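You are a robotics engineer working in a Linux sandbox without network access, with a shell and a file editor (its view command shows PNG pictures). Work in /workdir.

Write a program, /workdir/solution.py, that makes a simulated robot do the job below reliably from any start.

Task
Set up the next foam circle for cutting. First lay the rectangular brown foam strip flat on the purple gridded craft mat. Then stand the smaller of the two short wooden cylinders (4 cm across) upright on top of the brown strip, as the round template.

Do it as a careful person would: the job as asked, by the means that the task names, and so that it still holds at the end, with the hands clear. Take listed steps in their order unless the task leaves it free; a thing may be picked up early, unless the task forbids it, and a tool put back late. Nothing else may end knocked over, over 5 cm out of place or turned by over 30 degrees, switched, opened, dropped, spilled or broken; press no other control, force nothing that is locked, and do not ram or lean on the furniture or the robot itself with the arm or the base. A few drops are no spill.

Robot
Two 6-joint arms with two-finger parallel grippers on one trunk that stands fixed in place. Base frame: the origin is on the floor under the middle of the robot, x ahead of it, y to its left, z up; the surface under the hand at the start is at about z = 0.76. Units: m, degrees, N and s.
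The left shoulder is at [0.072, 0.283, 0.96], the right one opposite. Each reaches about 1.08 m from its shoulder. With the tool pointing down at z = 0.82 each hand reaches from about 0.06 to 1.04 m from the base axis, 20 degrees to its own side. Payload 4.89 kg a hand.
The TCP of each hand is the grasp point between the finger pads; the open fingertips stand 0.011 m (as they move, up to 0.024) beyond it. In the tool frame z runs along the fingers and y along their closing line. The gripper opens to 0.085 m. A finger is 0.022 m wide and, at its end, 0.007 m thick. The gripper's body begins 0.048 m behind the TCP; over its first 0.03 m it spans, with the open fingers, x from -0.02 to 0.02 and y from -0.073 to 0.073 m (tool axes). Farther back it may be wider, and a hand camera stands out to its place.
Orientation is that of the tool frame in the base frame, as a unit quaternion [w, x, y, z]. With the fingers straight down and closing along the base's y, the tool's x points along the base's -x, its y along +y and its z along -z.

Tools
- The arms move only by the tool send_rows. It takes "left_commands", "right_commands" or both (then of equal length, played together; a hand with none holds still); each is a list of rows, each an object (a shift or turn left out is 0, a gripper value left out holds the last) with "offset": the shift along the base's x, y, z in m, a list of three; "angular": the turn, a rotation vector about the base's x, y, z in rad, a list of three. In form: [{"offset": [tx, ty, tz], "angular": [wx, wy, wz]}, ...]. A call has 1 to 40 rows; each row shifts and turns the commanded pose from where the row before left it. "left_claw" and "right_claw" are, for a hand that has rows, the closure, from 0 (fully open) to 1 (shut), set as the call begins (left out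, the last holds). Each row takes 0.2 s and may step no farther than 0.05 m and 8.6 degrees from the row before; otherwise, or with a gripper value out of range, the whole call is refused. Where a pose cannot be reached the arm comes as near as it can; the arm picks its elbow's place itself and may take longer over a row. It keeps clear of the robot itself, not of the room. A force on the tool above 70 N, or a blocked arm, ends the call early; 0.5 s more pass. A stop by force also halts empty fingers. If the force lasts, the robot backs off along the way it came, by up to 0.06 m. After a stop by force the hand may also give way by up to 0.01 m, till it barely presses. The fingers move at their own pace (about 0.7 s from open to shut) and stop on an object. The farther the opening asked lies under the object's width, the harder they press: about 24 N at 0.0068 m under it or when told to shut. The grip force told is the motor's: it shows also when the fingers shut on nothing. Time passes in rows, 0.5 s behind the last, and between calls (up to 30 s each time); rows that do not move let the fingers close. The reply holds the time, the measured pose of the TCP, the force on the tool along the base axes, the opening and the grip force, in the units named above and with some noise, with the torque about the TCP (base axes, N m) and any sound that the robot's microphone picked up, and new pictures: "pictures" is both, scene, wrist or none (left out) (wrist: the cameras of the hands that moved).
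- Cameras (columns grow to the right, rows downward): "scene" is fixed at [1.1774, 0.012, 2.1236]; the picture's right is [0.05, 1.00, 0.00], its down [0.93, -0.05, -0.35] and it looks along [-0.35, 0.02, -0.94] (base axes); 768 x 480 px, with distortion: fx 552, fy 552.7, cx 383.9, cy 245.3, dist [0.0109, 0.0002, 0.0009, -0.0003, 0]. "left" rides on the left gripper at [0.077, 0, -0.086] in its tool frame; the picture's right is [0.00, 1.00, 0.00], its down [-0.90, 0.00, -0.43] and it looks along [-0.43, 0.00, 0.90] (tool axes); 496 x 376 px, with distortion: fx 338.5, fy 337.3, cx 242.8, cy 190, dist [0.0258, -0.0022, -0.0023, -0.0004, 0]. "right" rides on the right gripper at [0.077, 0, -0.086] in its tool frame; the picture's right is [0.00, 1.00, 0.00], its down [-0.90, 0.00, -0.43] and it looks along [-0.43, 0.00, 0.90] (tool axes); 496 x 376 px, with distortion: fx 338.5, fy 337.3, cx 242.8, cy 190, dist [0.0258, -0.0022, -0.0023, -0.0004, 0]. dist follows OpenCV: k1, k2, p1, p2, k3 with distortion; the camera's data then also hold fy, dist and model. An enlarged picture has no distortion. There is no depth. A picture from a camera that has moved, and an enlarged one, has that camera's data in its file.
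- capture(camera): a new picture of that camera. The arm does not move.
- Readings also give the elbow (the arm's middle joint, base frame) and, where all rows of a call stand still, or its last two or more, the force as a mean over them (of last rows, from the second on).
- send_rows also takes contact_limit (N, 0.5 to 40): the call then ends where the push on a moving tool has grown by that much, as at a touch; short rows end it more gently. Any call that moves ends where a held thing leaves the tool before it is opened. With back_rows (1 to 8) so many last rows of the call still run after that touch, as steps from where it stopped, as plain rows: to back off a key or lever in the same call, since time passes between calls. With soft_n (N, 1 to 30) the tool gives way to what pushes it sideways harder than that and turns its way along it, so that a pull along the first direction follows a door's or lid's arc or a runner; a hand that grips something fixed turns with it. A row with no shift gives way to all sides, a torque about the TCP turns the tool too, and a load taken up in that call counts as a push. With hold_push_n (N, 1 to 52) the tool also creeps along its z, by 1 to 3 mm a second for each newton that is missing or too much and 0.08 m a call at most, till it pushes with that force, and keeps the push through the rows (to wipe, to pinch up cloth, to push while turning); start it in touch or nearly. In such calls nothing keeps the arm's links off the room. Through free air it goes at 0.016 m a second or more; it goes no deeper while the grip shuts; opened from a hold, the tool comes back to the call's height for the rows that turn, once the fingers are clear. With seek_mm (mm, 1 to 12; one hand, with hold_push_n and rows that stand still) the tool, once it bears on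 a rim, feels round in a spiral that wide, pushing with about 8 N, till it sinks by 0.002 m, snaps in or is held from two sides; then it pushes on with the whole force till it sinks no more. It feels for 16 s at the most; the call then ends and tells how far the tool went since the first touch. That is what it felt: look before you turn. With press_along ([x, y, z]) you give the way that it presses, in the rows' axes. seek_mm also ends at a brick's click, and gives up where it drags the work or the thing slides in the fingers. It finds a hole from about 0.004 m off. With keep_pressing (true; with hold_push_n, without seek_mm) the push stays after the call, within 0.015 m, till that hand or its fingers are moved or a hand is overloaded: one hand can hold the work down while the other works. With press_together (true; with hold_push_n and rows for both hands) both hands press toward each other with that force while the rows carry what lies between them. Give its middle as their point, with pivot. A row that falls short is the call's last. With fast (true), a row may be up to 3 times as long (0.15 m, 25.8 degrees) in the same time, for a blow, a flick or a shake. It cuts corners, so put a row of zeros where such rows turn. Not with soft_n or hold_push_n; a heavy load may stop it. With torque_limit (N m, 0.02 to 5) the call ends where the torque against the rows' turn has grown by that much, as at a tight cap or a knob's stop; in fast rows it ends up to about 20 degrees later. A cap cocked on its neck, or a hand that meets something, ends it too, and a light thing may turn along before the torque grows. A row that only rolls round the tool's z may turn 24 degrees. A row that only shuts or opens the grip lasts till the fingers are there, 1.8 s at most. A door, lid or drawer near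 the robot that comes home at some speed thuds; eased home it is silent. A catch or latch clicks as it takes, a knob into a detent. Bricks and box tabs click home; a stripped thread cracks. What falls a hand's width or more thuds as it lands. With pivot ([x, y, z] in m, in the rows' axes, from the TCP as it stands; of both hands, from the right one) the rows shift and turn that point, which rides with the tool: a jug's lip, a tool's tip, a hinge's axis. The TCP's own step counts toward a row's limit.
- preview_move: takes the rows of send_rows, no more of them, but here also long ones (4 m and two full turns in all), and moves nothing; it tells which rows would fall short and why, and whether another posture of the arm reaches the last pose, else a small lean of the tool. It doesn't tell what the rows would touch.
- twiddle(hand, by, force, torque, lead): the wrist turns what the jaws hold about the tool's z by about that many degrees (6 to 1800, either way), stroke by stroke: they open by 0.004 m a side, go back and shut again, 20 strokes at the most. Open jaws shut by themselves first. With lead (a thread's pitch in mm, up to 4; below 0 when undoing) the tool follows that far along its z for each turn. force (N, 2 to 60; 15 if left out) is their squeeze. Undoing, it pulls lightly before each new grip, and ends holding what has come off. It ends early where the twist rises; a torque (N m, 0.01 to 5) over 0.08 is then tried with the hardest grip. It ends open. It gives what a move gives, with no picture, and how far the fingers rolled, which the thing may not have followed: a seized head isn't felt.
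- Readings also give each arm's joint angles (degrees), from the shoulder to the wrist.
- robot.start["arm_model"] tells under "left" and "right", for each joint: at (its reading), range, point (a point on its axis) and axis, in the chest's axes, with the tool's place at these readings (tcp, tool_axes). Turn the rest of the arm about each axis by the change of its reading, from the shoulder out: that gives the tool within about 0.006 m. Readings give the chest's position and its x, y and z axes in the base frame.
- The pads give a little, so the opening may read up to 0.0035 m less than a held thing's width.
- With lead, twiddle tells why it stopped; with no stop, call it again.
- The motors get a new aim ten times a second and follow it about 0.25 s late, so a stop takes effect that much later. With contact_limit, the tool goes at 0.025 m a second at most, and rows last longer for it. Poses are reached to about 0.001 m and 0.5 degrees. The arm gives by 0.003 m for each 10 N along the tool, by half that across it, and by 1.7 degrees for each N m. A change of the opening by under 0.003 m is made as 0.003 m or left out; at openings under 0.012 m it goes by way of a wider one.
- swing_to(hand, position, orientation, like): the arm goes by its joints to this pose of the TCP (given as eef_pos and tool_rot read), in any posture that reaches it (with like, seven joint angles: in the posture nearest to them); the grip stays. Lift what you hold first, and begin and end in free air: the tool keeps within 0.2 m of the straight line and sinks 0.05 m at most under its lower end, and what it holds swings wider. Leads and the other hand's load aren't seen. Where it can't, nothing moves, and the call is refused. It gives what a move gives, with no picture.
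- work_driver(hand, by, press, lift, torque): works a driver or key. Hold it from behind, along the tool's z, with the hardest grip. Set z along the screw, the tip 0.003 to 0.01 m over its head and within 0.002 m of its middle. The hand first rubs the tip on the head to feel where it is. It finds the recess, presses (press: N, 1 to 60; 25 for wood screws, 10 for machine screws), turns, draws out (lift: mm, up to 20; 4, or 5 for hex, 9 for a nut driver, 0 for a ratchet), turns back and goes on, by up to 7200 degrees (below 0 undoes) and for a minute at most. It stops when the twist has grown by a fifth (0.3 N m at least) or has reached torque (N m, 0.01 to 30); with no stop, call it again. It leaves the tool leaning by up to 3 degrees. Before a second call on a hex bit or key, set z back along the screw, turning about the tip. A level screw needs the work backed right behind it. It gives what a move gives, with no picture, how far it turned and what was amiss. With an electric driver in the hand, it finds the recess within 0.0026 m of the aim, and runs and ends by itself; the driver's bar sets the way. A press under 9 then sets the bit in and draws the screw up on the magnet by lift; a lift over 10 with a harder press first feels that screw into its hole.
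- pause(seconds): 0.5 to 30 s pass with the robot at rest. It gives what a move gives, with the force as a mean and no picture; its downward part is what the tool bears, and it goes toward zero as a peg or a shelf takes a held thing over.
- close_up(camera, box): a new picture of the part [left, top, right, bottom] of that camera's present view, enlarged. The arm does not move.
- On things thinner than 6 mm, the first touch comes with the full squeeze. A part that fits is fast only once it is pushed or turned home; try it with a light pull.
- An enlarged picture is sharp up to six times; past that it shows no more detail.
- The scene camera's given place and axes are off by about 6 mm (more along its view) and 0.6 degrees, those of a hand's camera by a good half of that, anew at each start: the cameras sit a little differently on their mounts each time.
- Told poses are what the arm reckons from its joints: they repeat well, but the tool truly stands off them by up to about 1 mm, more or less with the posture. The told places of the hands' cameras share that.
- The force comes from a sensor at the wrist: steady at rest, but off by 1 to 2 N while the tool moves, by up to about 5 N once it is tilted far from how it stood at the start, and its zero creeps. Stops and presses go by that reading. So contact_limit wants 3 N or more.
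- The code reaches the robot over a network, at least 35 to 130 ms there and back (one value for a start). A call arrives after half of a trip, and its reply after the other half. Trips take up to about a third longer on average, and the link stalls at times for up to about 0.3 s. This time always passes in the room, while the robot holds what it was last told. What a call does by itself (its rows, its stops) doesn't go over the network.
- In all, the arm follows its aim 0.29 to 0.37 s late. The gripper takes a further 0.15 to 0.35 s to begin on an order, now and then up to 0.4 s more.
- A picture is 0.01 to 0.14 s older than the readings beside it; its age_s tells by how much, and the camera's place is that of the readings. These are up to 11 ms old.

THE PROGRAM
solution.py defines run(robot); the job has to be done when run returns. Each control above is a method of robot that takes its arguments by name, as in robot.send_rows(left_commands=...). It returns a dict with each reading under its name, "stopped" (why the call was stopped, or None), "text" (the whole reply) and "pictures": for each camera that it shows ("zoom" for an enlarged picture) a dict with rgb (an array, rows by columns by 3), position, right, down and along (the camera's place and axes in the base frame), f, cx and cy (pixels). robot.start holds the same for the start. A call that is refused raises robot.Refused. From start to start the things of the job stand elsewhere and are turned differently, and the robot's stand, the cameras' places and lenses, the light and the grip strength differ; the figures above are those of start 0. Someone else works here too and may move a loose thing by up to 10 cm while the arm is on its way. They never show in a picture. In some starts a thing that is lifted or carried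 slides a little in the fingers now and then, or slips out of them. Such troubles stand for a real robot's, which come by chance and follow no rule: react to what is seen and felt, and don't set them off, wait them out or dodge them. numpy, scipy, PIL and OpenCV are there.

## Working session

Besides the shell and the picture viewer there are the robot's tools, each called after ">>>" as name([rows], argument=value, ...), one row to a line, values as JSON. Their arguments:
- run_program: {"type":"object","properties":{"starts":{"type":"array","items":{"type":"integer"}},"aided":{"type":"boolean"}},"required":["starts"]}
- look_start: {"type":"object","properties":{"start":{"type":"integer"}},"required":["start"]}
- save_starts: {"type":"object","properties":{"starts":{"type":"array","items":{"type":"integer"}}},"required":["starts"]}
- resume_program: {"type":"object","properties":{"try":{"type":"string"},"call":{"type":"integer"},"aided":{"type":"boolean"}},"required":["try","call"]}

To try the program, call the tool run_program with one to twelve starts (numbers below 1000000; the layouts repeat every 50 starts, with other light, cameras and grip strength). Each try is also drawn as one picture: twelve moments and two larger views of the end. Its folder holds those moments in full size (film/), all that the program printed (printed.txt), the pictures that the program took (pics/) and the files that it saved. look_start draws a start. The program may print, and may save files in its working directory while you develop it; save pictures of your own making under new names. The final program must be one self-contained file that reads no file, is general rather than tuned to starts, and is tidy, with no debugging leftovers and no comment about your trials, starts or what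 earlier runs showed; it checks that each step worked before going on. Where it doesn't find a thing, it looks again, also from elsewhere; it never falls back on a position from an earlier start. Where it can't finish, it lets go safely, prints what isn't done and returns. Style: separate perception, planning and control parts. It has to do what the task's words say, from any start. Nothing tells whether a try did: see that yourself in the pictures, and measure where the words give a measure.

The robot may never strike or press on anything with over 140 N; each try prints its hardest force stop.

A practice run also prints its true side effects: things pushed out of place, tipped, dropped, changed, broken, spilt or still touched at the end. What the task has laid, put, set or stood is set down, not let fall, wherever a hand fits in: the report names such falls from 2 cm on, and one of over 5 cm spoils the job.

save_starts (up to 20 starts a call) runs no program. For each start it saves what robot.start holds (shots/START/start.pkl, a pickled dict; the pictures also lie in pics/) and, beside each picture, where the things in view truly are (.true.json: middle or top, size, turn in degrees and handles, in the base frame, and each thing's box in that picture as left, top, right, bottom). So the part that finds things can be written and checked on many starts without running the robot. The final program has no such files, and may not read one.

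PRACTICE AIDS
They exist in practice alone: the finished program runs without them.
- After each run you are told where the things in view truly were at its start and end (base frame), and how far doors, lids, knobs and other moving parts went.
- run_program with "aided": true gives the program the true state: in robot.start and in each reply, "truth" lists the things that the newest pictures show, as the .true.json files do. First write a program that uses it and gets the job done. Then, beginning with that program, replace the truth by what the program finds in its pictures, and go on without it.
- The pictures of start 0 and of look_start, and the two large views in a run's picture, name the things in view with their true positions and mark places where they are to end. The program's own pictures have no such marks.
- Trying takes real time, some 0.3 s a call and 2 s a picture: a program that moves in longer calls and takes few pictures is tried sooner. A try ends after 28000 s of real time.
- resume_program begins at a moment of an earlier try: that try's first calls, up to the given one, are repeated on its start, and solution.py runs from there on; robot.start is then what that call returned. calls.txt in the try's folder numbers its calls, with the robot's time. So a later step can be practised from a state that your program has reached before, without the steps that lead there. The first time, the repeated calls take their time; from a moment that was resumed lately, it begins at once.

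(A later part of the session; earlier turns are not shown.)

>>> run_program(starts=[17,19,27,5,14,2,7,8], aided=true)

```text
start 17: the program ran to its end; ended at 114 s after 66 calls; force stops 0; side effects: none; picture: runs/016_start17/film.png
truly, at the start (base frame, m): foam strip middle [0.583, -0.198, 0.761], turned 53.0 degrees; gridded craft mat middle [0.983, -0.041, 0.765], turned -89.0 degrees; small wooden cake tier middle [0.627, 0.086, 0.77], turned 126.0 degrees; foam strip middle [0.729, -0.385, 0.761], turned -91.0 degrees; foam strip middle [0.725, -0.44, 0.761], turned -87.0 degrees; green foam scrap middle [0.76, 0.197, 0.765], turned -90.0 degrees; pink foam scrap middle [0.783, 0.18, 0.765], turned -90.0 degrees; foam cookie middle [0.815, -0.445, 0.761], turned -90.0 degrees; punch lever middle [0.767, -0.615, 0.847], turned to -0.0 degrees (shut 0.0, open 20.0); foam disc middle [0.837, -0.37, 0.765], turned -90.0 degrees; doll plate middle [0.837, -0.37, 0.765], turned -90.0 degrees; punch ram middle [0.74, -0.615, 0.816], slid to 0.0 (shut 0.0, open 0.022); scroll wheel middle [0.873, 0.22, 0.777], turned to 0.0 degrees (shut 0.0, open 360.0); right mouse button middle [0.876, 0.233, 0.776], turned to -0.0 degrees (shut 0.0, open 1.0); pencil middle [0.863, 0.346, 0.763], turned -1.0 degrees; left mouse button middle [0.879, 0.208, 0.776], turned to -0.0 degrees (shut 0.0, open 1.0)
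truly, at the end (base frame, m): foam strip middle [0.919, 0.006, 0.767], turned 80.0 degrees; gridded craft mat middle [0.984, -0.041, 0.765], turned -89.0 degrees; small wooden cake tier middle [0.918, 0.007, 0.778], turned 144.0 degrees; punch ram middle [0.74, -0.615, 0.816], slid to 0.0 (shut 0.0, open 0.022); punch lever middle [0.767, -0.615, 0.847], turned to -0.0 degrees (shut 0.0, open 20.0); punch catch drawer middle [0.721, -0.615, 0.769], slid to 0.0 (shut 0.0, open 0.062); circle punch middle [0.755, -0.615, 0.8], turned -90.0 degrees; foam strip middle [0.725, -0.44, 0.761], turned -87.0 degrees; glue dish middle [0.72, -0.745, 0.771], turned -90.0 degrees; foam strip middle [0.729, -0.385, 0.761], turned -91.0 degrees
truly, parts that move: punch lever turns from 0 (shut) to 20 (open) degrees: -0 at the start, -0 to -0 on the way, -0 at the end; punch ram slides from 0 (shut) to 22 (open) mm: 0 at the start, 0 to 0 on the way, 0 at the end; scroll wheel turns from 0 (shut) to 360 (open) degrees: 0 at the start, 0 to 0 on the way, 0 at the end; right mouse button turns from 0 (shut) to 1 (open) degrees: -0 at the start, -0 to -0 on the way, -0 at the end; left mouse button turns from 0 (shut) to 1 (open) degrees: -0 at the start, -0 to -0 on the way, -0 at the end; punch catch drawer slides from 0 (shut) to 62 (open) mm: 0 at the start, 0 to 0 on the way, 0 at the end
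set up [('lay',), ('cyl_by_strip', 0.01, 0.02)]
left: None

start 19: the program ran to its end; ended at 110 s after 67 calls; force stops 0; side effects: none; picture: runs/016_start19/film.png
truly, at the start (base frame, m): foam strip middle [0.441, -0.267, 0.761], turned -27.0 degrees; gridded craft mat middle [0.983, 0.009, 0.765], turned -89.0 degrees; small wooden cake tier middle [0.529, 0.038, 0.77], turned -75.0 degrees; foam strip middle [0.729, -0.335, 0.761], turned -91.0 degrees; foam strip middle [0.725, -0.39, 0.761], turned -87.0 degrees; green foam scrap middle [0.76, 0.247, 0.765], turned -90.0 degrees; pink foam scrap middle [0.783, 0.23, 0.765], turned -90.0 degrees; punch lever middle [0.767, -0.565, 0.847], turned to -0.0 degrees (shut 0.0, open 20.0); punch ram middle [0.74, -0.565, 0.816], slid to 0.0 (shut 0.0, open 0.022); foam cookie middle [0.815, -0.395, 0.761], turned -90.0 degrees; foam disc middle [0.837, -0.32, 0.765], turned -90.0 degrees; doll plate middle [0.837, -0.32, 0.765], turned -90.0 degrees; punch catch drawer middle [0.721, -0.565, 0.769], slid to 0.0 (shut 0.0, open 0.062); circle punch middle [0.755, -0.565, 0.8], turned -90.0 degrees; foam cookie middle [0.84, -0.43, 0.761], turned -90.0 degrees; large wooden cake tier middle [0.835, -0.485, 0.77], turned -90.0 degrees
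truly, at the end (base frame, m): foam strip middle [0.92, 0.055, 0.767], turned 80.0 degrees; gridded craft mat middle [0.983, 0.009, 0.765], turned -89.0 degrees; small wooden cake tier middle [0.919, 0.056, 0.778], turned -86.0 degrees; punch ram middle [0.74, -0.565, 0.816], slid to 0.0 (shut 0.0, open 0.022); punch lever middle [0.767, -0.565, 0.847], turned to -0.0 degrees (shut 0.0, open 20.0); punch catch drawer middle [0.721, -0.565, 0.769], slid to 0.0 (shut 0.0, open 0.062); glue dish middle [0.72, -0.695, 0.771], turned -90.0 degrees; circle punch middle [0.755, -0.565, 0.8], turned -90.0 degrees; index card middle [0.715, 0.71, 0.761], turned -86.0 degrees; foam strip middle [0.725, -0.39, 0.761], turned -87.0 degrees
truly, parts that move: punch lever turns from 0 (shut) to 20 (open) degrees: -0 at the start, -0 to -0 on the way, -0 at the end; punch ram slides from 0 (shut) to 22 (open) mm: 0 at the start, 0 to 0 on the way, 0 at the end; punch catch drawer slides from 0 (shut) to 62 (open) mm: 0 at the start, 0 to 0 on the way, 0 at the end; left mouse button turns from 0 (shut) to 1 (open) degrees: -0 at the start, -0 to -0 on the way, -0 at the end; scroll wheel turns from 0 (shut) to 360 (open) degrees: 0 at the start, 0 to 0 on the way, 0 at the end; right mouse button turns from 0 (shut) to 1 (open) degrees: -0 at the start, -0 to -0 on the way, -0 at the end
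set up [('lay',), ('cyl_by_strip', 0.0, 0.043)]
left: None

start 27: the program ran to its end; ended at 113 s after 67 calls; force stops 0; side effects: none; picture: runs/016_start27/film.png
truly, at the start (base frame, m): foam strip middle [0.379, -0.323, 0.761], turned -47.0 degrees; gridded craft mat middle [0.933, -0.092, 0.765], turned -89.0 degrees; small wooden cake tier middle [0.434, 0.193, 0.77], turned 122.0 degrees; foam strip middle [0.679, -0.435, 0.761], turned -91.0 degrees; foam disc middle [0.787, -0.42, 0.765], turned -90.0 degrees; green foam scrap middle [0.71, 0.147, 0.765], turned -90.0 degrees; doll plate middle [0.787, -0.42, 0.765], turned -90.0 degrees; foam strip middle [0.675, -0.49, 0.761], turned -87.0 degrees; pink foam scrap middle [0.733, 0.13, 0.765], turned -90.0 degrees; foam cookie middle [0.765, -0.495, 0.761], turned -90.0 degrees; scroll wheel middle [0.823, 0.17, 0.777], turned to 0.0 degrees (shut 0.0, open 360.0); right mouse button middle [0.826, 0.182, 0.776], turned to -0.0 degrees (shut 0.0, open 1.0); pencil middle [0.814, 0.296, 0.763], turned -1.0 degrees; left mouse button middle [0.829, 0.158, 0.776], turned to -0.0 degrees (shut 0.0, open 1.0); foam disc middle [0.875, -0.42, 0.765], turned -90.0 degrees; foam cookie middle [0.79, -0.53, 0.761], turned -90.0 degrees
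truly, at the end (base frame, m): foam strip middle [0.86, -0.033, 0.767], turned 80.0 degrees; gridded craft mat middle [0.934, -0.092, 0.765], turned -89.0 degrees; small wooden cake tier middle [0.86, -0.033, 0.778], turned 60.0 degrees; punch lever middle [0.717, -0.665, 0.847], turned to -0.0 degrees (shut 0.0, open 20.0); punch ram middle [0.69, -0.665, 0.816], slid to 0.0 (shut 0.0, open 0.022); index card middle [0.665, 0.61, 0.761], turned -86.0 degrees; punch catch drawer middle [0.671, -0.665, 0.769], slid to 0.0 (shut 0.0, open 0.062); foam strip middle [0.675, -0.49, 0.761], turned -87.0 degrees; circle punch middle [0.705, -0.665, 0.8], turned -90.0 degrees; foam strip middle [0.679, -0.435, 0.761], turned -91.0 degrees; glue dish middle [0.67, -0.795, 0.771], turned -90.0 degrees; large wooden cake tier middle [0.785, -0.585, 0.77], turned -90.0 degrees; foam cookie middle [0.765, -0.495, 0.761], turned -90.0 degrees; foam cookie middle [0.79, -0.53, 0.761], turned -90.0 degrees
truly, parts that move: scroll wheel turns from 0 (shut) to 360 (open) degrees: 0 at the start, 0 to 0 on the way, 0 at the end; right mouse button turns from 0 (shut) to 1 (open) degrees: -0 at the start, -0 to -0 on the way, -0 at the end; left mouse button turns from 0 (shut) to 1 (open) degrees: -0 at the start, -0 to -0 on the way, -0 at the end; middle right desk drawer slides from 0 (shut) to 320 (open) mm: 0 at the start, 0 to 0 on the way, 0 at the end; punch lever turns from 0 (shut) to 20 (open) degrees: -0 at the start, -0 to -0 on the way, -0 at the end; punch ram slides from 0 (shut) to 22 (open) mm: 0 at the start, 0 to 0 on the way, 0 at the end; punch catch drawer slides from 0 (shut) to 62 (open) mm: 0 at the start, 0 to 0 on the way, 0 at the end
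set up [('cyl', -0.25, 0.0)]
left: None

start 5: the program ran to its end; ended at 142 s after 82 calls; force stops 0; side effects: none; picture: runs/016_start5/film.png
truly, at the start (base frame, m): foam strip middle [0.605, -0.131, 0.761], turned -53.0 degrees; gridded craft mat middle [1.033, -0.042, 0.765], turned -89.0 degrees; small wooden cake tier middle [0.685, 0.316, 0.77], turned 81.0 degrees; foam strip middle [0.779, -0.385, 0.761], turned -91.0 degrees; foam strip middle [0.775, -0.44, 0.761], turned -87.0 degrees; green foam scrap middle [0.81, 0.197, 0.765], turned -90.0 degrees; pink foam scrap middle [0.833, 0.18, 0.765], turned -90.0 degrees; pencil middle [0.914, 0.346, 0.763], turned -1.0 degrees; foam disc middle [0.887, -0.37, 0.765], turned -90.0 degrees; doll plate middle [0.887, -0.37, 0.765], turned -90.0 degrees; foam cookie middle [0.865, -0.445, 0.761], turned -90.0 degrees; right mouse button middle [0.926, 0.232, 0.776], turned to -0.0 degrees (shut 0.0, open 1.0); scroll wheel middle [0.923, 0.22, 0.777], turned to 0.0 degrees (shut 0.0, open 360.0); left mouse button middle [0.929, 0.208, 0.776], turned to -0.0 degrees (shut 0.0, open 1.0); index card middle [0.765, 0.66, 0.761], turned -86.0 degrees; foam cookie middle [0.89, -0.48, 0.761], turned -90.0 degrees
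truly, at the end (base frame, m): foam strip middle [0.969, 0.0, 0.767], turned 90.0 degrees; gridded craft mat middle [1.034, -0.042, 0.765], turned -89.0 degrees; small wooden cake tier middle [0.969, 0.0, 0.778], turned 114.0 degrees; punch ram middle [0.79, -0.615, 0.816], slid to 0.0 (shut 0.0, open 0.022); punch lever middle [0.817, -0.615, 0.847], turned to -0.0 degrees (shut 0.0, open 20.0); punch catch drawer middle [0.771, -0.615, 0.769], slid to 0.0 (shut 0.0, open 0.062); index card middle [0.765, 0.66, 0.761], turned -86.0 degrees; circle punch middle [0.805, -0.615, 0.8], turned -90.0 degrees; foam strip middle [0.775, -0.44, 0.761], turned -87.0 degrees; glue dish middle [0.77, -0.745, 0.771], turned -90.0 degrees
truly, parts that move: right mouse button turns from 0 (shut) to 1 (open) degrees: -0 at the start, -0 to -0 on the way, -0 at the end; scroll wheel turns from 0 (shut) to 360 (open) degrees: 0 at the start, 0 to 0 on the way, 0 at the end; left mouse button turns from 0 (shut) to 1 (open) degrees: -0 at the start, -0 to -0 on the way, -0 at the end; punch ram slides from 0 (shut) to 22 (open) mm: 0 at the start, 0 to 0 on the way, 0 at the end; punch lever turns from 0 (shut) to 20 (open) degrees: -0 at the start, -0 to -0 on the way, -0 at the end; punch catch drawer slides from 0 (shut) to 62 (open) mm: 0 at the start, 0 to 0 on the way, 0 at the end
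set up [('cyl_by_strip', 0.01, 0.0)]
left: None

start 14: the program ran to its end; ended at 164 s after 92 calls; force stops 0; side effects: none; picture: runs/016_start14/film.png
truly, at the start (base frame, m): foam strip middle [0.432, -0.087, 0.761], turned -65.0 degrees; gridded craft mat middle [0.983, -0.041, 0.765], turned -89.0 degrees; small wooden cake tier middle [0.561, -0.07, 0.77], turned 111.0 degrees; green foam scrap middle [0.76, 0.197, 0.765], turned -90.0 degrees; pink foam scrap middle [0.783, 0.18, 0.765], turned -90.0 degrees; foam strip middle [0.729, -0.385, 0.761], turned -91.0 degrees; scroll wheel middle [0.873, 0.22, 0.777], turned to 0.0 degrees (shut 0.0, open 360.0); left mouse button middle [0.879, 0.208, 0.776], turned to -0.0 degrees (shut 0.0, open 1.0); foam strip middle [0.725, -0.44, 0.761], turned -87.0 degrees; right mouse button middle [0.876, 0.233, 0.776], turned to -0.0 degrees (shut 0.0, open 1.0); computer mouse middle [0.903, 0.224, 0.776], turned -83.0 degrees; pencil middle [0.863, 0.346, 0.763], turned -1.0 degrees; punch lever middle [0.767, -0.615, 0.847], turned to -0.0 degrees (shut 0.0, open 20.0); punch ram middle [0.74, -0.615, 0.816], slid to 0.0 (shut 0.0, open 0.022); foam cookie middle [0.815, -0.445, 0.761], turned -90.0 degrees; foam disc middle [0.837, -0.37, 0.765], turned -90.0 degrees
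truly, at the end (base frame, m): foam strip middle [0.931, 0.008, 0.767], turned 80.0 degrees; gridded craft mat middle [0.984, -0.041, 0.765], turned -89.0 degrees; small wooden cake tier middle [0.931, 0.008, 0.778], turned 124.0 degrees; punch ram middle [0.74, -0.615, 0.816], slid to 0.0 (shut 0.0, open 0.022); punch lever middle [0.767, -0.615, 0.847], turned to -0.0 degrees (shut 0.0, open 20.0); punch catch drawer middle [0.721, -0.615, 0.769], slid to 0.0 (shut 0.0, open 0.062); index card middle [0.715, 0.66, 0.761], turned -86.0 degrees; circle punch middle [0.755, -0.615, 0.8], turned -90.0 degrees; foam strip middle [0.725, -0.44, 0.761], turned -87.0 degrees; glue dish middle [0.72, -0.745, 0.771], turned -90.0 degrees; rubber stamp middle [0.73, 0.8, 0.799], turned -80.0 degrees; foam strip middle [0.729, -0.385, 0.761], turned -91.0 degrees
truly, parts that move: scroll wheel turns from 0 (shut) to 360 (open) degrees: 0 at the start, 0 to 0 on the way, 0 at the end; left mouse button turns from 0 (shut) to 1 (open) degrees: -0 at the start, -0 to -0 on the way, -0 at the end; right mouse button turns from 0 (shut) to 1 (open) degrees: -0 at the start, -0 to -0 on the way, -0 at the end; punch lever turns from 0 (shut) to 20 (open) degrees: -0 at the start, -0 to -0 on the way, -0 at the end; punch ram slides from 0 (shut) to 22 (open) mm: 0 at the start, 0 to 0 on the way, 0 at the end; punch catch drawer slides from 0 (shut) to 62 (open) mm: 0 at the start, 0 to 0 on the way, 0 at the end
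set up [('cyl_by_strip', 0.0, 0.044)]
Setback: the fingers did not close on the thing.
left: None

start 2: the program ran to its end; ended at 114 s after 67 calls; force stops 0; side effects: none; picture: runs/016_start2/film.png
truly, at the start (base frame, m): foam strip middle [0.573, -0.296, 0.761], turned -137.0 degrees; gridded craft mat middle [1.033, -0.042, 0.765], turned -89.0 degrees; small wooden cake tier middle [0.641, -0.124, 0.77], turned -27.0 degrees; foam strip middle [0.779, -0.385, 0.761], turned -91.0 degrees; foam strip middle [0.775, -0.44, 0.761], turned -87.0 degrees; green foam scrap middle [0.81, 0.197, 0.765], turned -90.0 degrees; pink foam scrap middle [0.833, 0.18, 0.765], turned -90.0 degrees; middle right desk drawer middle [0.621, -0.251, 0.649], slid to 0.0 (shut 0.0, open 0.32); punch ram middle [0.79, -0.615, 0.816], slid to 0.0 (shut 0.0, open 0.022); punch lever middle [0.817, -0.615, 0.847], turned to -0.0 degrees (shut 0.0, open 20.0); punch catch drawer middle [0.771, -0.615, 0.769], slid to 0.0 (shut 0.0, open 0.062)
truly, at the end (base frame, m): foam strip middle [0.957, -0.089, 0.767], turned -99.0 degrees; gridded craft mat middle [1.034, -0.042, 0.765], turned -89.0 degrees; small wooden cake tier middle [0.957, -0.09, 0.778], turned -9.0 degrees; punch ram middle [0.79, -0.615, 0.816], slid to 0.0 (shut 0.0, open 0.022); punch lever middle [0.817, -0.615, 0.847], turned to -0.0 degrees (shut 0.0, open 20.0); punch catch drawer middle [0.771, -0.615, 0.769], slid to 0.0 (shut 0.0, open 0.062); index card middle [0.765, 0.66, 0.761], turned -86.0 degrees; circle punch middle [0.805, -0.615, 0.8], turned -90.0 degrees; foam strip middle [0.775, -0.44, 0.761], turned -87.0 degrees; glue dish middle [0.77, -0.745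, 0.771], turned -90.0 degrees
truly, parts that move: middle right desk drawer slides from 0 (shut) to 320 (open) mm: 0 at the start, 0 to 0 on the way, 0 at the end; punch ram slides from 0 (shut) to 22 (open) mm: 0 at the start, 0 to 0 on the way, 0 at the end; punch lever turns from 0 (shut) to 20 (open) degrees: -0 at the start, -0 to -0 on the way, -0 at the end; punch catch drawer slides from 0 (shut) to 62 (open) mm: 0 at the start, 0 to 0 on the way, 0 at the end; left mouse button turns from 0 (shut) to 1 (open) degrees: -0 at the start, -0 to -0 on the way, -0 at the end; scroll wheel turns from 0 (shut) to 360 (open) degrees: 0 at the start, 0 to 0 on the way, 0 at the end; right mouse button turns from 0 (shut) to 1 (open) degrees: -0 at the start, -0 to -0 on the way, -0 at the end
set up [('cyl', -0.06, 0.05)]
left: None

start 7: the program did not end by itself; ended at 12279 s after 9136 calls; force stops 0; side effects: none; picture: runs/016_start7/film.png
truly, at the start (base frame, m): foam strip middle [0.668, -0.208, 0.761], turned -56.0 degrees; gridded craft mat middle [1.033, -0.041, 0.765], turned -89.0 degrees; small wooden cake tier middle [0.469, -0.035, 0.77], turned 123.0 degrees; foam strip middle [0.775, -0.44, 0.761], turned -87.0 degrees; punch lever middle [0.817, -0.615, 0.847], turned to -0.0 degrees (shut 0.0, open 20.0); foam strip middle [0.779, -0.385, 0.761], turned -91.0 degrees; punch ram middle [0.79, -0.615, 0.816], slid to 0.0 (shut 0.0, open 0.022); green foam scrap middle [0.81, 0.197, 0.765], turned -90.0 degrees; pink foam scrap middle [0.833, 0.18, 0.765], turned -90.0 degrees; punch catch drawer middle [0.771, -0.615, 0.769], slid to 0.0 (shut 0.0, open 0.062); circle punch middle [0.805, -0.615, 0.8], turned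 -90.0 degrees; foam cookie middle [0.865, -0.445, 0.761], turned -90.0 degrees; foam disc middle [0.887, -0.37, 0.765], turned -90.0 degrees; doll plate middle [0.887, -0.37, 0.765], turned -90.0 degrees; foam cookie middle [0.89, -0.48, 0.761], turned -90.0 degrees; large wooden cake tier middle [0.885, -0.535, 0.77], turned -90.0 degrees
truly, at the end (base frame, m): foam strip middle [0.958, 0.006, 0.767], turned 81.0 degrees; gridded craft mat middle [1.033, -0.041, 0.765], turned -89.0 degrees; small wooden cake tier middle [0.469, -0.035, 0.77], turned 123.0 degrees; punch ram middle [0.79, -0.615, 0.816], slid to 0.0 (shut 0.0, open 0.022); punch lever middle [0.817, -0.615, 0.847], turned to -0.0 degrees (shut 0.0, open 20.0); punch catch drawer middle [0.771, -0.615, 0.769], slid to 0.0 (shut 0.0, open 0.062); circle punch middle [0.805, -0.615, 0.8], turned -90.0 degrees; foam strip middle [0.775, -0.44, 0.761], turned -87.0 degrees
truly, parts that move: punch lever turns from 0 (shut) to 20 (open) degrees: -0 at the start, -0 to -0 on the way, -0 at the end; punch ram slides from 0 (shut) to 22 (open) mm: 0 at the start, 0 to 0 on the way, 0 at the end; punch catch drawer slides from 0 (shut) to 62 (open) mm: 0 at the start, 0 to 0 on the way, 0 at the end; left mouse button turns from 0 (shut) to 1 (open) degrees: -0 at the start, -0 to -0 on the way, -0 at the end; scroll wheel turns from 0 (shut) to 360 (open) degrees: 0 at the start, 0 to 0 on the way, 0 at the end; right mouse button turns from 0 (shut) to 1 (open) degrees: -0 at the start, -0 to -0 on the way, -0 at the end
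neither arm can make the move
set-up: neither arm can make the move
set-up: neither arm can make the move
set-up: neither arm can make the move
set-up: neither arm can make the move
set-up: neither arm can make the move
set-up: neither arm can make the move
set-up: neither arm can make the move
set-up: neither arm can make the move
set-up: neither arm can make the move
set-up: neither arm can make the move
set-up: neither arm can make the move
set-up: neither arm can make the move
set-up: neither arm can make the move
set-up: neither arm can make the move
set-up: neither arm can make the move
set-up: neither arm can make the move
set-up: neither arm can make the move
set-up: neither arm can make the move
set-up: neither arm can make the move
set-up: neither arm can make the move
set-up: neither arm can make the move
set-up: neither arm can make the move
set-up: neither arm can make the move
set-up: neither arm can make the move
set-up: neither arm can make the move
set-up: neither arm can make the move
set-up: neither arm can make the move
set-up: neither arm can make the move
set-up: neither arm can make the move
set-up: neither arm can make the move
set-up: neither arm can make the move
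set-up: neither arm can make the move
set-up: neither arm can make the move
set-up: neither arm can make the move
set-up: neither arm can make the move
set-up: neither arm can make the move
set-up: neither arm can make the move
set-up: neither arm can make the move
set-up: neither arm can make the move
set-up: neither arm can make the move
set-up: neither arm can make the move
set-up: neither arm can make the move
set-up: neither arm can make the move
set-up: neither arm can make the move
set-up: neither arm can make the move
set-up: neither arm can make the move
set-up: neither arm can make the move
set-up: neither arm can make the move
set-up: neither arm can make the move
set-up: neither arm can make the move
set-up: neither arm can make the move
set-up: neither arm can make the move
set-up: neither arm can make the move
set-up: neither arm can make the move
set-up: neither arm can make the move
set-up: neither arm can make the move
set-up: neither arm can make the move
set-up: neither arm can make the move
set-up: neither arm can make the move
set-up: neither arm can make the move
set-up: neither arm can make the move
set-up: neither arm can make the move
set-up: neither arm can make the move
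set-up: neither arm can make the move
set-up: neither arm can make the move

start 8: the program ran to its end; ended at 115 s after 65 calls; force stops 0; side effects: none; picture: runs/016_start8/film.png
truly, at the start (base frame, m): foam strip middle [0.663, -0.006, 0.761], turned -172.0 degrees; gridded craft mat middle [1.034, 0.008, 0.765], turned -89.0 degrees; small wooden cake tier middle [0.538, 0.272, 0.77], turned 19.0 degrees; foam strip middle [0.779, -0.335, 0.761], turned -91.0 degrees; green foam scrap middle [0.81, 0.247, 0.765], turned -90.0 degrees; pink foam scrap middle [0.833, 0.23, 0.765], turned -90.0 degrees; foam strip middle [0.775, -0.39, 0.761], turned -87.0 degrees; foam disc middle [0.887, -0.32, 0.765], turned -90.0 degrees; doll plate middle [0.887, -0.32, 0.765], turned -90.0 degrees; foam cookie middle [0.865, -0.395, 0.761], turned -90.0 degrees; pencil middle [0.914, 0.396, 0.763], turned -1.0 degrees; scroll wheel middle [0.923, 0.27, 0.777], turned to 0.0 degrees (shut 0.0, open 360.0); right mouse button middle [0.926, 0.282, 0.776], turned to -0.0 degrees (shut 0.0, open 1.0); left mouse button middle [0.929, 0.258, 0.776], turned to -0.0 degrees (shut 0.0, open 1.0); foam cookie middle [0.89, -0.43, 0.761], turned -90.0 degrees; computer mouse middle [0.954, 0.273, 0.776], turned -83.0 degrees
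truly, at the end (base frame, m): foam strip middle [0.986, 0.059, 0.767], turned 100.0 degrees; gridded craft mat middle [1.034, 0.008, 0.765], turned -89.0 degrees; small wooden cake tier middle [0.985, 0.059, 0.778], turned -35.0 degrees; punch ram middle [0.79, -0.565, 0.816], slid to 0.0 (shut 0.0, open 0.022); punch lever middle [0.817, -0.565, 0.847], turned to -0.0 degrees (shut 0.0, open 20.0); punch catch drawer middle [0.771, -0.565, 0.769], slid to 0.0 (shut 0.0, open 0.062); glue dish middle [0.77, -0.695, 0.771], turned -90.0 degrees; index card middle [0.765, 0.71, 0.761], turned -86.0 degrees; circle punch middle [0.805, -0.565, 0.8], turned -90.0 degrees
truly, parts that move: scroll wheel turns from 0 (shut) to 360 (open) degrees: 0 at the start, 0 to 0 on the way, 0 at the end; right mouse button turns from 0 (shut) to 1 (open) degrees: -0 at the start, -0 to -0 on the way, -0 at the end; left mouse button turns from 0 (shut) to 1 (open) degrees: -0 at the start, -0 to -0 on the way, -0 at the end; punch catch drawer slides from 0 (shut) to 62 (open) mm: 0 at the start, 0 to 0 on the way, 0 at the end; punch ram slides from 0 (shut) to 22 (open) mm: 0 at the start, 0 to 0 on the way, 0 at the end; punch lever turns from 0 (shut) to 20 (open) degrees: -0 at the start, -0 to -0 on the way, -0 at the end
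set up [('lay',), ('cyl_by_strip', 0.046, 0.005)]
left: None
```

```bash
cd /workdir; ls; ls runs | tail -30; du -sh runs/016_start7 2>/dev/null; df -h . | tail -1
```

```text
build.sh
clean.py
colstats.py
dbg.py
exp_carry.py
exp_setup_head.py
lib.py
log.txt
m1.png
mkexp.py
mont.py
per.py
pics
r0.png
r1.png
r2.png
r3.png
rect.py
runs
shots
slips.py
solution.py
src
src_v1
src_v2
start0
stats.py
summ.py
test_all.py
test_lies.py
test_plan.py
test_scene.py
util.py
012_start17
012_start19
012_start21
012_start22
012_start23
012_start24
012_start25
013_start16
013_start17
013_start19
013_start27
013_start5
014_start1
014_start14
014_start17
014_start19
014_start27
014_start5
015_start17
015_start19
015_start27
015_start5
016_start14
016_start17
016_start19
016_start2
016_start27
016_start5
016_start7
016_start8
5.5G	runs/016_start7
/dev/vda        252G  7.7G   74G  10% /
```

```bash
cd /workdir; cat build.sh; wc -l src/*; cat src/a_head.py src/b_perception.py
```

```text
cd /workdir; cat src/a_head.py src/b_perception.py src/c_planning.py src/d_control.py > per.py
grep -v "DBG" per.py > clean.py
if [ "$1" = dev ]; then cat clean.py src/z_dev.py > solution.py; else cp clean.py solution.py; fi
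   34 src/a_head.py
  289 src/b_perception.py
  252 src/c_planning.py
  431 src/d_control.py
   29 src/z_dev.py
 1035 total
"""Lay the brown foam strip on the craft mat, then stand the small wooden cylinder on it.

Perception turns pictures into places, planning chooses arms, grips and the spot on the mat,
and control moves the arms and checks each step. Units are metres, degrees and newtons.
"""
from dataclasses import dataclass, replace
from itertools import combinations, product
from operator import itemgetter

import cv2
import numpy as np
from scipy.spatial.transform import Rotation

TABLE_Z = 0.76
STRIP_LENGTH, STRIP_WIDTH, STRIP_THICKNESS = 0.095, 0.042, 0.002
CYLINDER_WIDTH, CYLINDER_HEIGHT = 0.04, 0.02
MAT_AREA = 0.28 * 0.32
MAT_RISE = 0.006  # of the mat's face over the table


def direction(angle):
    """The unit vector in the table's plane at this angle from the base's x."""
    return np.array([np.cos(np.radians(angle)), np.sin(np.radians(angle))])


def distance(a, b):
    """The distance of two points as seen from above."""
    return float(np.hypot(a[0] - b[0], a[1] - b[1]))


def among(point, others, within):
    return any(distance(point, other) < within for other in others)


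# ---------------------------------------------------------------------------------------------
# Perception
# ---------------------------------------------------------------------------------------------

DBG = []
WORK_AREA = np.array([[0.2, -0.75], [1.3, 0.75]])
# Least yellowness and redness that set the strip apart, for colour casts from cold to warm.
BROWNS = ((0.07, 0.3), (0.12, 0.38), (0.18, 0.44), (0.25, 0.48), (0.33, 0.55), (0.42, 0.6))
SIDEWAYS_ERRORS = 0.0004 * np.arange(-22, 23)  # by which a hand's camera may sit off its place


@dataclass
class Strip:
    centre: np.ndarray
    angle: float  # of its long side

    def offset_of(self, point):
        """Where a point lies from the strip's middle: along it and across it."""
        shift = point[:2] - self.centre
        return shift @ direction(self.angle), shift @ direction(self.angle + 90)

    def rim(self, margin=0.0):
        """Points all round the strip, this far outside its edges."""
        points, normals = rectangle_outline()
        along, across = (points + margin * normals).T
        return (self.centre + np.outer(along, direction(self.angle))
                + np.outer(across, direction(self.angle + 90)))


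@dataclass
class Mat:
    outline: np.ndarray  # convex polygon
    spots: np.ndarray  # points on its bare face
    room: np.ndarray  # from each spot to the nearest edge, or thing on the mat

    def depth_of(self, point):
        """How far a point lies inside the mat; below zero outside it."""
        return cv2.pointPolygonTest(self.outline, (float(point[0]), float(point[1])), True)

    def bare_at(self, point):
        return np.linalg.norm(self.spots - point, axis=1).min() < 0.005


def project(picture, points):
    """The pixels (column, row) at which a picture shows these base points."""
    rays = points - np.asarray(picture["position"])
    depth = np.maximum(rays @ picture["along"], 1e-3)
    x = np.clip(rays @ picture["right"] / depth, -2, 2)
    y = np.clip(rays @ picture["down"] / depth, -2, 2)
    k1, k2, p1, p2, k3 = picture.get("dist", np.zeros(5))
    r2 = x * x + y * y
    gain = 1 + r2 * (k1 + r2 * (k2 + r2 * k3))
    u = x * gain + 2 * p1 * x * y + p2 * (r2 + 2 * x * x)
    v = y * gain + 2 * p2 * x * y + p1 * (r2 + 2 * y * y)
    return picture["f"] * u + picture["cx"], picture.get("fy", picture["f"]) * v + picture["cy"]


def displaced(picture, shift):
    """The same picture with its camera's place shifted."""
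    return {**picture, "position": picture["position"] + shift}


def footprint(picture, z):
    """The corners (low, high) of the box on the plane z that holds all the picture shows."""
    rows, columns = picture["rgb"].shape[:2]
    eye = np.asarray(picture["position"])
    corners = []
    for column, row in product((0, columns), (0, rows)):
        ray = (picture["along"] + picture["right"] * (column - picture["cx"]) / picture["f"]
               + picture["down"] * (row - picture["cy"]) / picture["f"])
        corners.append(eye[:2] + ray[:2] * (eye[2] - z) / max(-ray[2], 0.2))
    return np.min(corners, axis=0), np.max(corners, axis=0)


def colours_at(picture, points):
    """The colours that a picture shows at base points of shape (m, n, 3), and which it shows."""
    u, v = project(picture, points)
    rows, columns = picture["rgb"].shape[:2]
    rgb = cv2.remap(picture["rgb"].astype(np.float32), u.astype(np.float32),
                    v.astype(np.float32), cv2.INTER_LINEAR, borderMode=cv2.BORDER_REPLICATE)
    return rgb, (u >= 0) & (u <= columns - 1) & (v >= 0) & (v <= rows - 1)


def tints(rgb):
    """Redness and yellowness, as log ratios that the light's strength leaves alone, and light."""
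    logs = np.log(rgb + 4)
    return logs[..., 0] - logs[..., 1], logs[..., 1] - logs[..., 2], rgb[..., 1]


def contrast(a, b):
    """How much colours differ, on a scale that suits both shadow and bright light."""
    return np.linalg.norm(np.sqrt(a) - np.sqrt(b), axis=-1)


def finger_symmetry(picture, tips):
    """How well the fingers mirror each other if their middle shows each of SIDEWAYS_ERRORS off.

    tips holds the inner faces of the two fingertips, as the arm reckons them.
    """
    step, middle = SIDEWAYS_ERRORS[1] - SIDEWAYS_ERRORS[0], tips.mean(axis=0)
    down, right = np.meshgrid(np.arange(-0.018, 0.012, step), step * np.arange(-180, 181),
                              indexing="ij")
    rgb, _ = colours_at(picture, middle + np.multiply.outer(down, picture["down"])
                        + np.multiply.outer(right, picture["right"]))
    red, _, light = tints(cv2.GaussianBlur(rgb, (0, 0), 1.5))
    edges = np.tanh(15 * np.gradient(np.dstack([red, 0.35 * np.log(light + 4)]), axis=1))
    half_gap = np.linalg.norm(tips[0] - middle)
    span = np.arange(int((half_gap - 0.003) / step), int((half_gap + 0.017) / step))
    axes = 180 + np.round(SIDEWAYS_ERRORS / step).astype(int)
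    return np.array([-np.mean(edges[:, axis - span] * edges[:, axis + span]) for axis in axes])


class TopView:
    """A picture redrawn as a map of the level plane z; rows follow x and columns follow y."""

    def __init__(self, picture, z, near=None, within=0.2):
        low, high = footprint(picture, z)
        area = WORK_AREA if near is None else np.array([near[:2] - within, near[:2] + within])
        self.low = np.maximum(low, area[0])
        high = np.maximum(np.minimum(high, area[1]), self.low + 0.02)
        self.range = picture["position"][2] - z
        self.step = 0.8 * self.range / picture["f"]
        x, y = np.meshgrid(np.arange(self.low[0], high[0], self.step),
                           np.arange(self.low[1], high[1], self.step), indexing="ij")
        rgb, self.seen = colours_at(picture, np.stack([x, y, np.full_like(x, z)], axis=-1))
        self.rgb = cv2.GaussianBlur(rgb, (0, 0), max(0.9, 0.0005 / self.step))
        self.red, self.yellow, self.light = tints(self.rgb)

    def sample(self, points):
        """The colours at base points, given as an array of shape (m, n, 2)."""
        cells = ((points - self.low) / self.step).astype(np.float32)
        return cv2.remap(self.rgb, cells[..., 1], cells[..., 0], cv2.INTER_LINEAR,
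                         borderMode=cv2.BORDER_REPLICATE)

    def scale_within(self, scale, low, high):
        """Whether a thing's scale lies within these bounds, given the doubt in the range."""
        return low - 0.01 / self.range < scale < high + 0.01 / self.range

    def blobs(self, mask, thinnest, areas):
        """Yields the outline and the cells of each patch of the mask with an area in range."""
        size = 2 * max(1, int(thinnest / self.step / 2)) + 1
        kernel = cv2.getStructuringElement(cv2.MORPH_ELLIPSE, (size, size))
        mask = cv2.morphologyEx((mask & self.seen).astype(np.uint8), cv2.MORPH_OPEN, kernel)
        count, labels, stats, _ = cv2.connectedComponentsWithStats(mask)
        for label in range(1, count):
            if areas[0] < stats[label, cv2.CC_STAT_AREA] * self.step ** 2 < areas[1]:
                cells = labels == label
                contours, _ = cv2.findContours(cells.astype(np.uint8), cv2.RETR_EXTERNAL,
                                               cv2.CHAIN_APPROX_SIMPLE)
                outline = self.low + contours[0][:, 0, ::-1] * self.step
                yield outline.astype(np.float32), cells


def bounding_box(outline):
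    """The centre, length, width and angle of the smallest rectangle round some points."""
    centre, (a, b), angle = cv2.minAreaRect(outline * 1000)
    return np.array(centre) / 1000, max(a, b) / 1000, min(a, b) / 1000, angle + 90 * (b > a)


def rectangle_outline():
    """Points on the strip's edges and their outward normals, in the strip's own axes."""
    points, normals = [], []
    for side in (-1, 1):
        for along in np.linspace(-0.47, 0.47, 24) * STRIP_LENGTH:
            points.append((along, side * STRIP_WIDTH / 2))
            normals.append((0, side))
        for across in np.linspace(-0.43, 0.43, 10) * STRIP_WIDTH:
            points.append((side * STRIP_LENGTH / 2, across))
            normals.append((side, 0))
    return np.array(points), np.array(normals)


def circle_outline():
    """Points on the rim of the cylinder's top and their outward normals."""
    normals = direction(np.arange(0, 360, 6)).T
    return normals * CYLINDER_WIDTH / 2, normals


def fit_outline(view, outline, centre, angle, turn_span):
    """Shifts, turns and scales an outline on to the view's colour edges.

    Returns its centre, angle and scale, and the contrast found at each of its points.
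    """
    points, normals = (part @ np.array([1, 1j]) for part in outline)
    spans = np.array([0.005, 0.005, turn_span, 0.004 / np.abs(points).max()])
    grid = np.array(list(product(*(np.linspace(-s, s, 7 if s else 1) for s in spans))))
    best = np.array([centre[0], centre[1], angle, 1])
    for shrink in (1, 0.4, 0.15, 0.05):
        x, y, angles, scales = (best + shrink * grid).T[..., None]
        turn = np.exp(1j * np.radians(angles))
        edge = x + 1j * y + turn * scales * points
        reach = turn * normals * max(view.step, 0.0005, 0.0012 * shrink)
        inner, outer = (view.sample(np.dstack([p.real, p.imag]))
                        for p in (edge - reach, edge + reach))
        steps = contrast(inner, outer)
        winner = np.sqrt(steps).mean(axis=1).argmax()
        best = best + shrink * grid[winner]
    return best[:2], best[2], best[3], steps[winner]


def strip_evidence(view, strip, scale):
    """The share of a supposed strip's rim that shows brown against a less yellow surface."""
    inset = max(0.002, 2 * view.step)
    rims = np.array([strip.rim(-inset), strip.rim(inset)])
    inner, outer = view.sample(strip.centre + scale * (rims - strip.centre))
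    red, yellow, _ = tints(inner)
    return np.mean((red > 0.3) & (yellow > 0.08) & (yellow - tints(outer)[1] > 0.1)
                   & (outer.sum(axis=1) > 0.45 * inner.sum(axis=1)))


def find_strip(picture, surface, near=None, ignore=()):
    """The brown strip, or None. The cylinder or the fingers may hide its middle."""
    view = TopView(picture, surface + STRIP_THICKNESS, near)
    full = STRIP_LENGTH * STRIP_WIDTH
    tried, found = [], []
    for yellow, red in BROWNS:
        mask = (view.yellow > yellow) & (view.red > red)
        pieces = [outline for outline, cells in view.blobs(mask, 0.005, (0.05 * full, 1.4 * full))
                  if np.median(view.red[cells]) > 0.37 and np.median(view.yellow[cells]) > 0.16]
        for outline in pieces + [np.vstack(pair) for pair in combinations(pieces, 2)]:
            centre, length, width, angle = bounding_box(outline)
            if (abs(length / STRIP_LENGTH - 1) > 0.14 or abs(width / STRIP_WIDTH - 1) > 0.24
                    or among(centre, tried, 0.002) or among(centre, ignore, 0.035)):
                continue
            tried.append(centre)
            centre, angle, scale, _ = fit_outline(view, rectangle_outline(), centre, angle, 4)
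            strip = Strip(centre, angle)
            evidence = strip_evidence(view, strip, scale)
            DBG.append((centre, scale, evidence))
            if view.scale_within(scale, 0.945, 1.09) and evidence > 0.35:
                found.append((evidence, strip))
    return max(found, key=itemgetter(0))[1] if found else None


def find_cylinder(picture, surface, near=None, within=0.2, ignore=()):
    """The centre of the upright small cylinder, known by its pale round top, or None."""
    view = TopView(picture, surface + CYLINDER_HEIGHT, near, within)
    masks = [(view.red < red) & (view.yellow > yellow)
             for red in (0.45, 0.6) for yellow in (0.04, 0.1, 0.17, 0.25)]
    masks += [view.light > level for level in (50, 75, 110, 160, 215)]
    full = np.pi * CYLINDER_WIDTH ** 2 / 4
    tried, found = [], []
    for mask in masks:
        for outline, cells in view.blobs(mask, 0.01, (0.6 * full, 1.8 * full)):
            centre, length, width, _ = bounding_box(outline)
            if (length > 1.55 * CYLINDER_WIDTH or width < 0.7 * CYLINDER_WIDTH
                    or among(centre, tried, 0.002) or among(centre, ignore, 0.035)):
                continue
            tried.append(centre)
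            centre, _, scale, steps = fit_outline(view, circle_outline(), centre, 0, 0)
            face = view.sample(centre + np.multiply.outer([0.3, 0.5, 0.7], circle_outline()[0]))
            red, yellow, light = tints(np.median(face, axis=(0, 1)))
            wooden = red < 0.5 and light > 40 and (0.08 < yellow < 0.5 or light > 235)
            sharpness = np.percentile(steps, 20)
            mottling = face[..., 1].std() / max(light, 1)
            DBG.append((centre, scale, sharpness, red, yellow, light, mottling))
            if wooden and view.scale_within(scale, 0.92, 1.08) and sharpness > 0.5:
                found.append((abs(scale - 1) + 0.5 * mottling - 0.04 * np.log(sharpness), centre))
    return min(found, key=itemgetter(0))[1] if found else None


def find_mat(picture):
    """The mat, known as a broad pale patch that is more purple than all round it, or None."""
    view = TopView(picture, TABLE_Z + MAT_RISE)
    purple, yellow, light = (cv2.GaussianBlur(channel, (0, 0), 0.002 / view.step)
                             for channel in (view.red - view.yellow, view.yellow, view.light))
    found = []
    for least in np.arange(0.04, 0.36, 0.03):
        mask = (purple > least) & (purple < least + 0.25) & (yellow < 0.08) & (light > 60)
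        for outline, cells in view.blobs(mask, 0.015, (0.5 * MAT_AREA, 1.15 * MAT_AREA)):
            gap = cv2.distanceTransform((~cells).astype(np.uint8), cv2.DIST_L2, 5) * view.step
            around = purple[view.seen & (gap > 0.006) & (gap < 0.015)]
            margin = min(np.percentile(purple[cells], 10) - least,
                         least - np.percentile(around, 60))
            if margin > 0.01 and cv2.contourArea(cv2.convexHull(outline)) < 1.15 * MAT_AREA:
                found.append((margin, cells))
    if not found:
        return None
    _, cells = max(found, key=itemgetter(0))
    even = (cells & (purple > np.median(purple[cells]) - 0.06)
            & (light > 0.65 * np.median(light[cells])))
    outline, cells = next(view.blobs(even, 0.03, (0.4 * MAT_AREA, np.inf)), (None, None))
    if outline is None:
        return None
    room = cv2.distanceTransform(np.pad(cells, 1).astype(np.uint8), cv2.DIST_L2, 5)[1:-1, 1:-1]
    spots = view.low + np.argwhere(cells) * view.step
    return Mat(cv2.convexHull(outline), spots, room[cells] * view.step)
```

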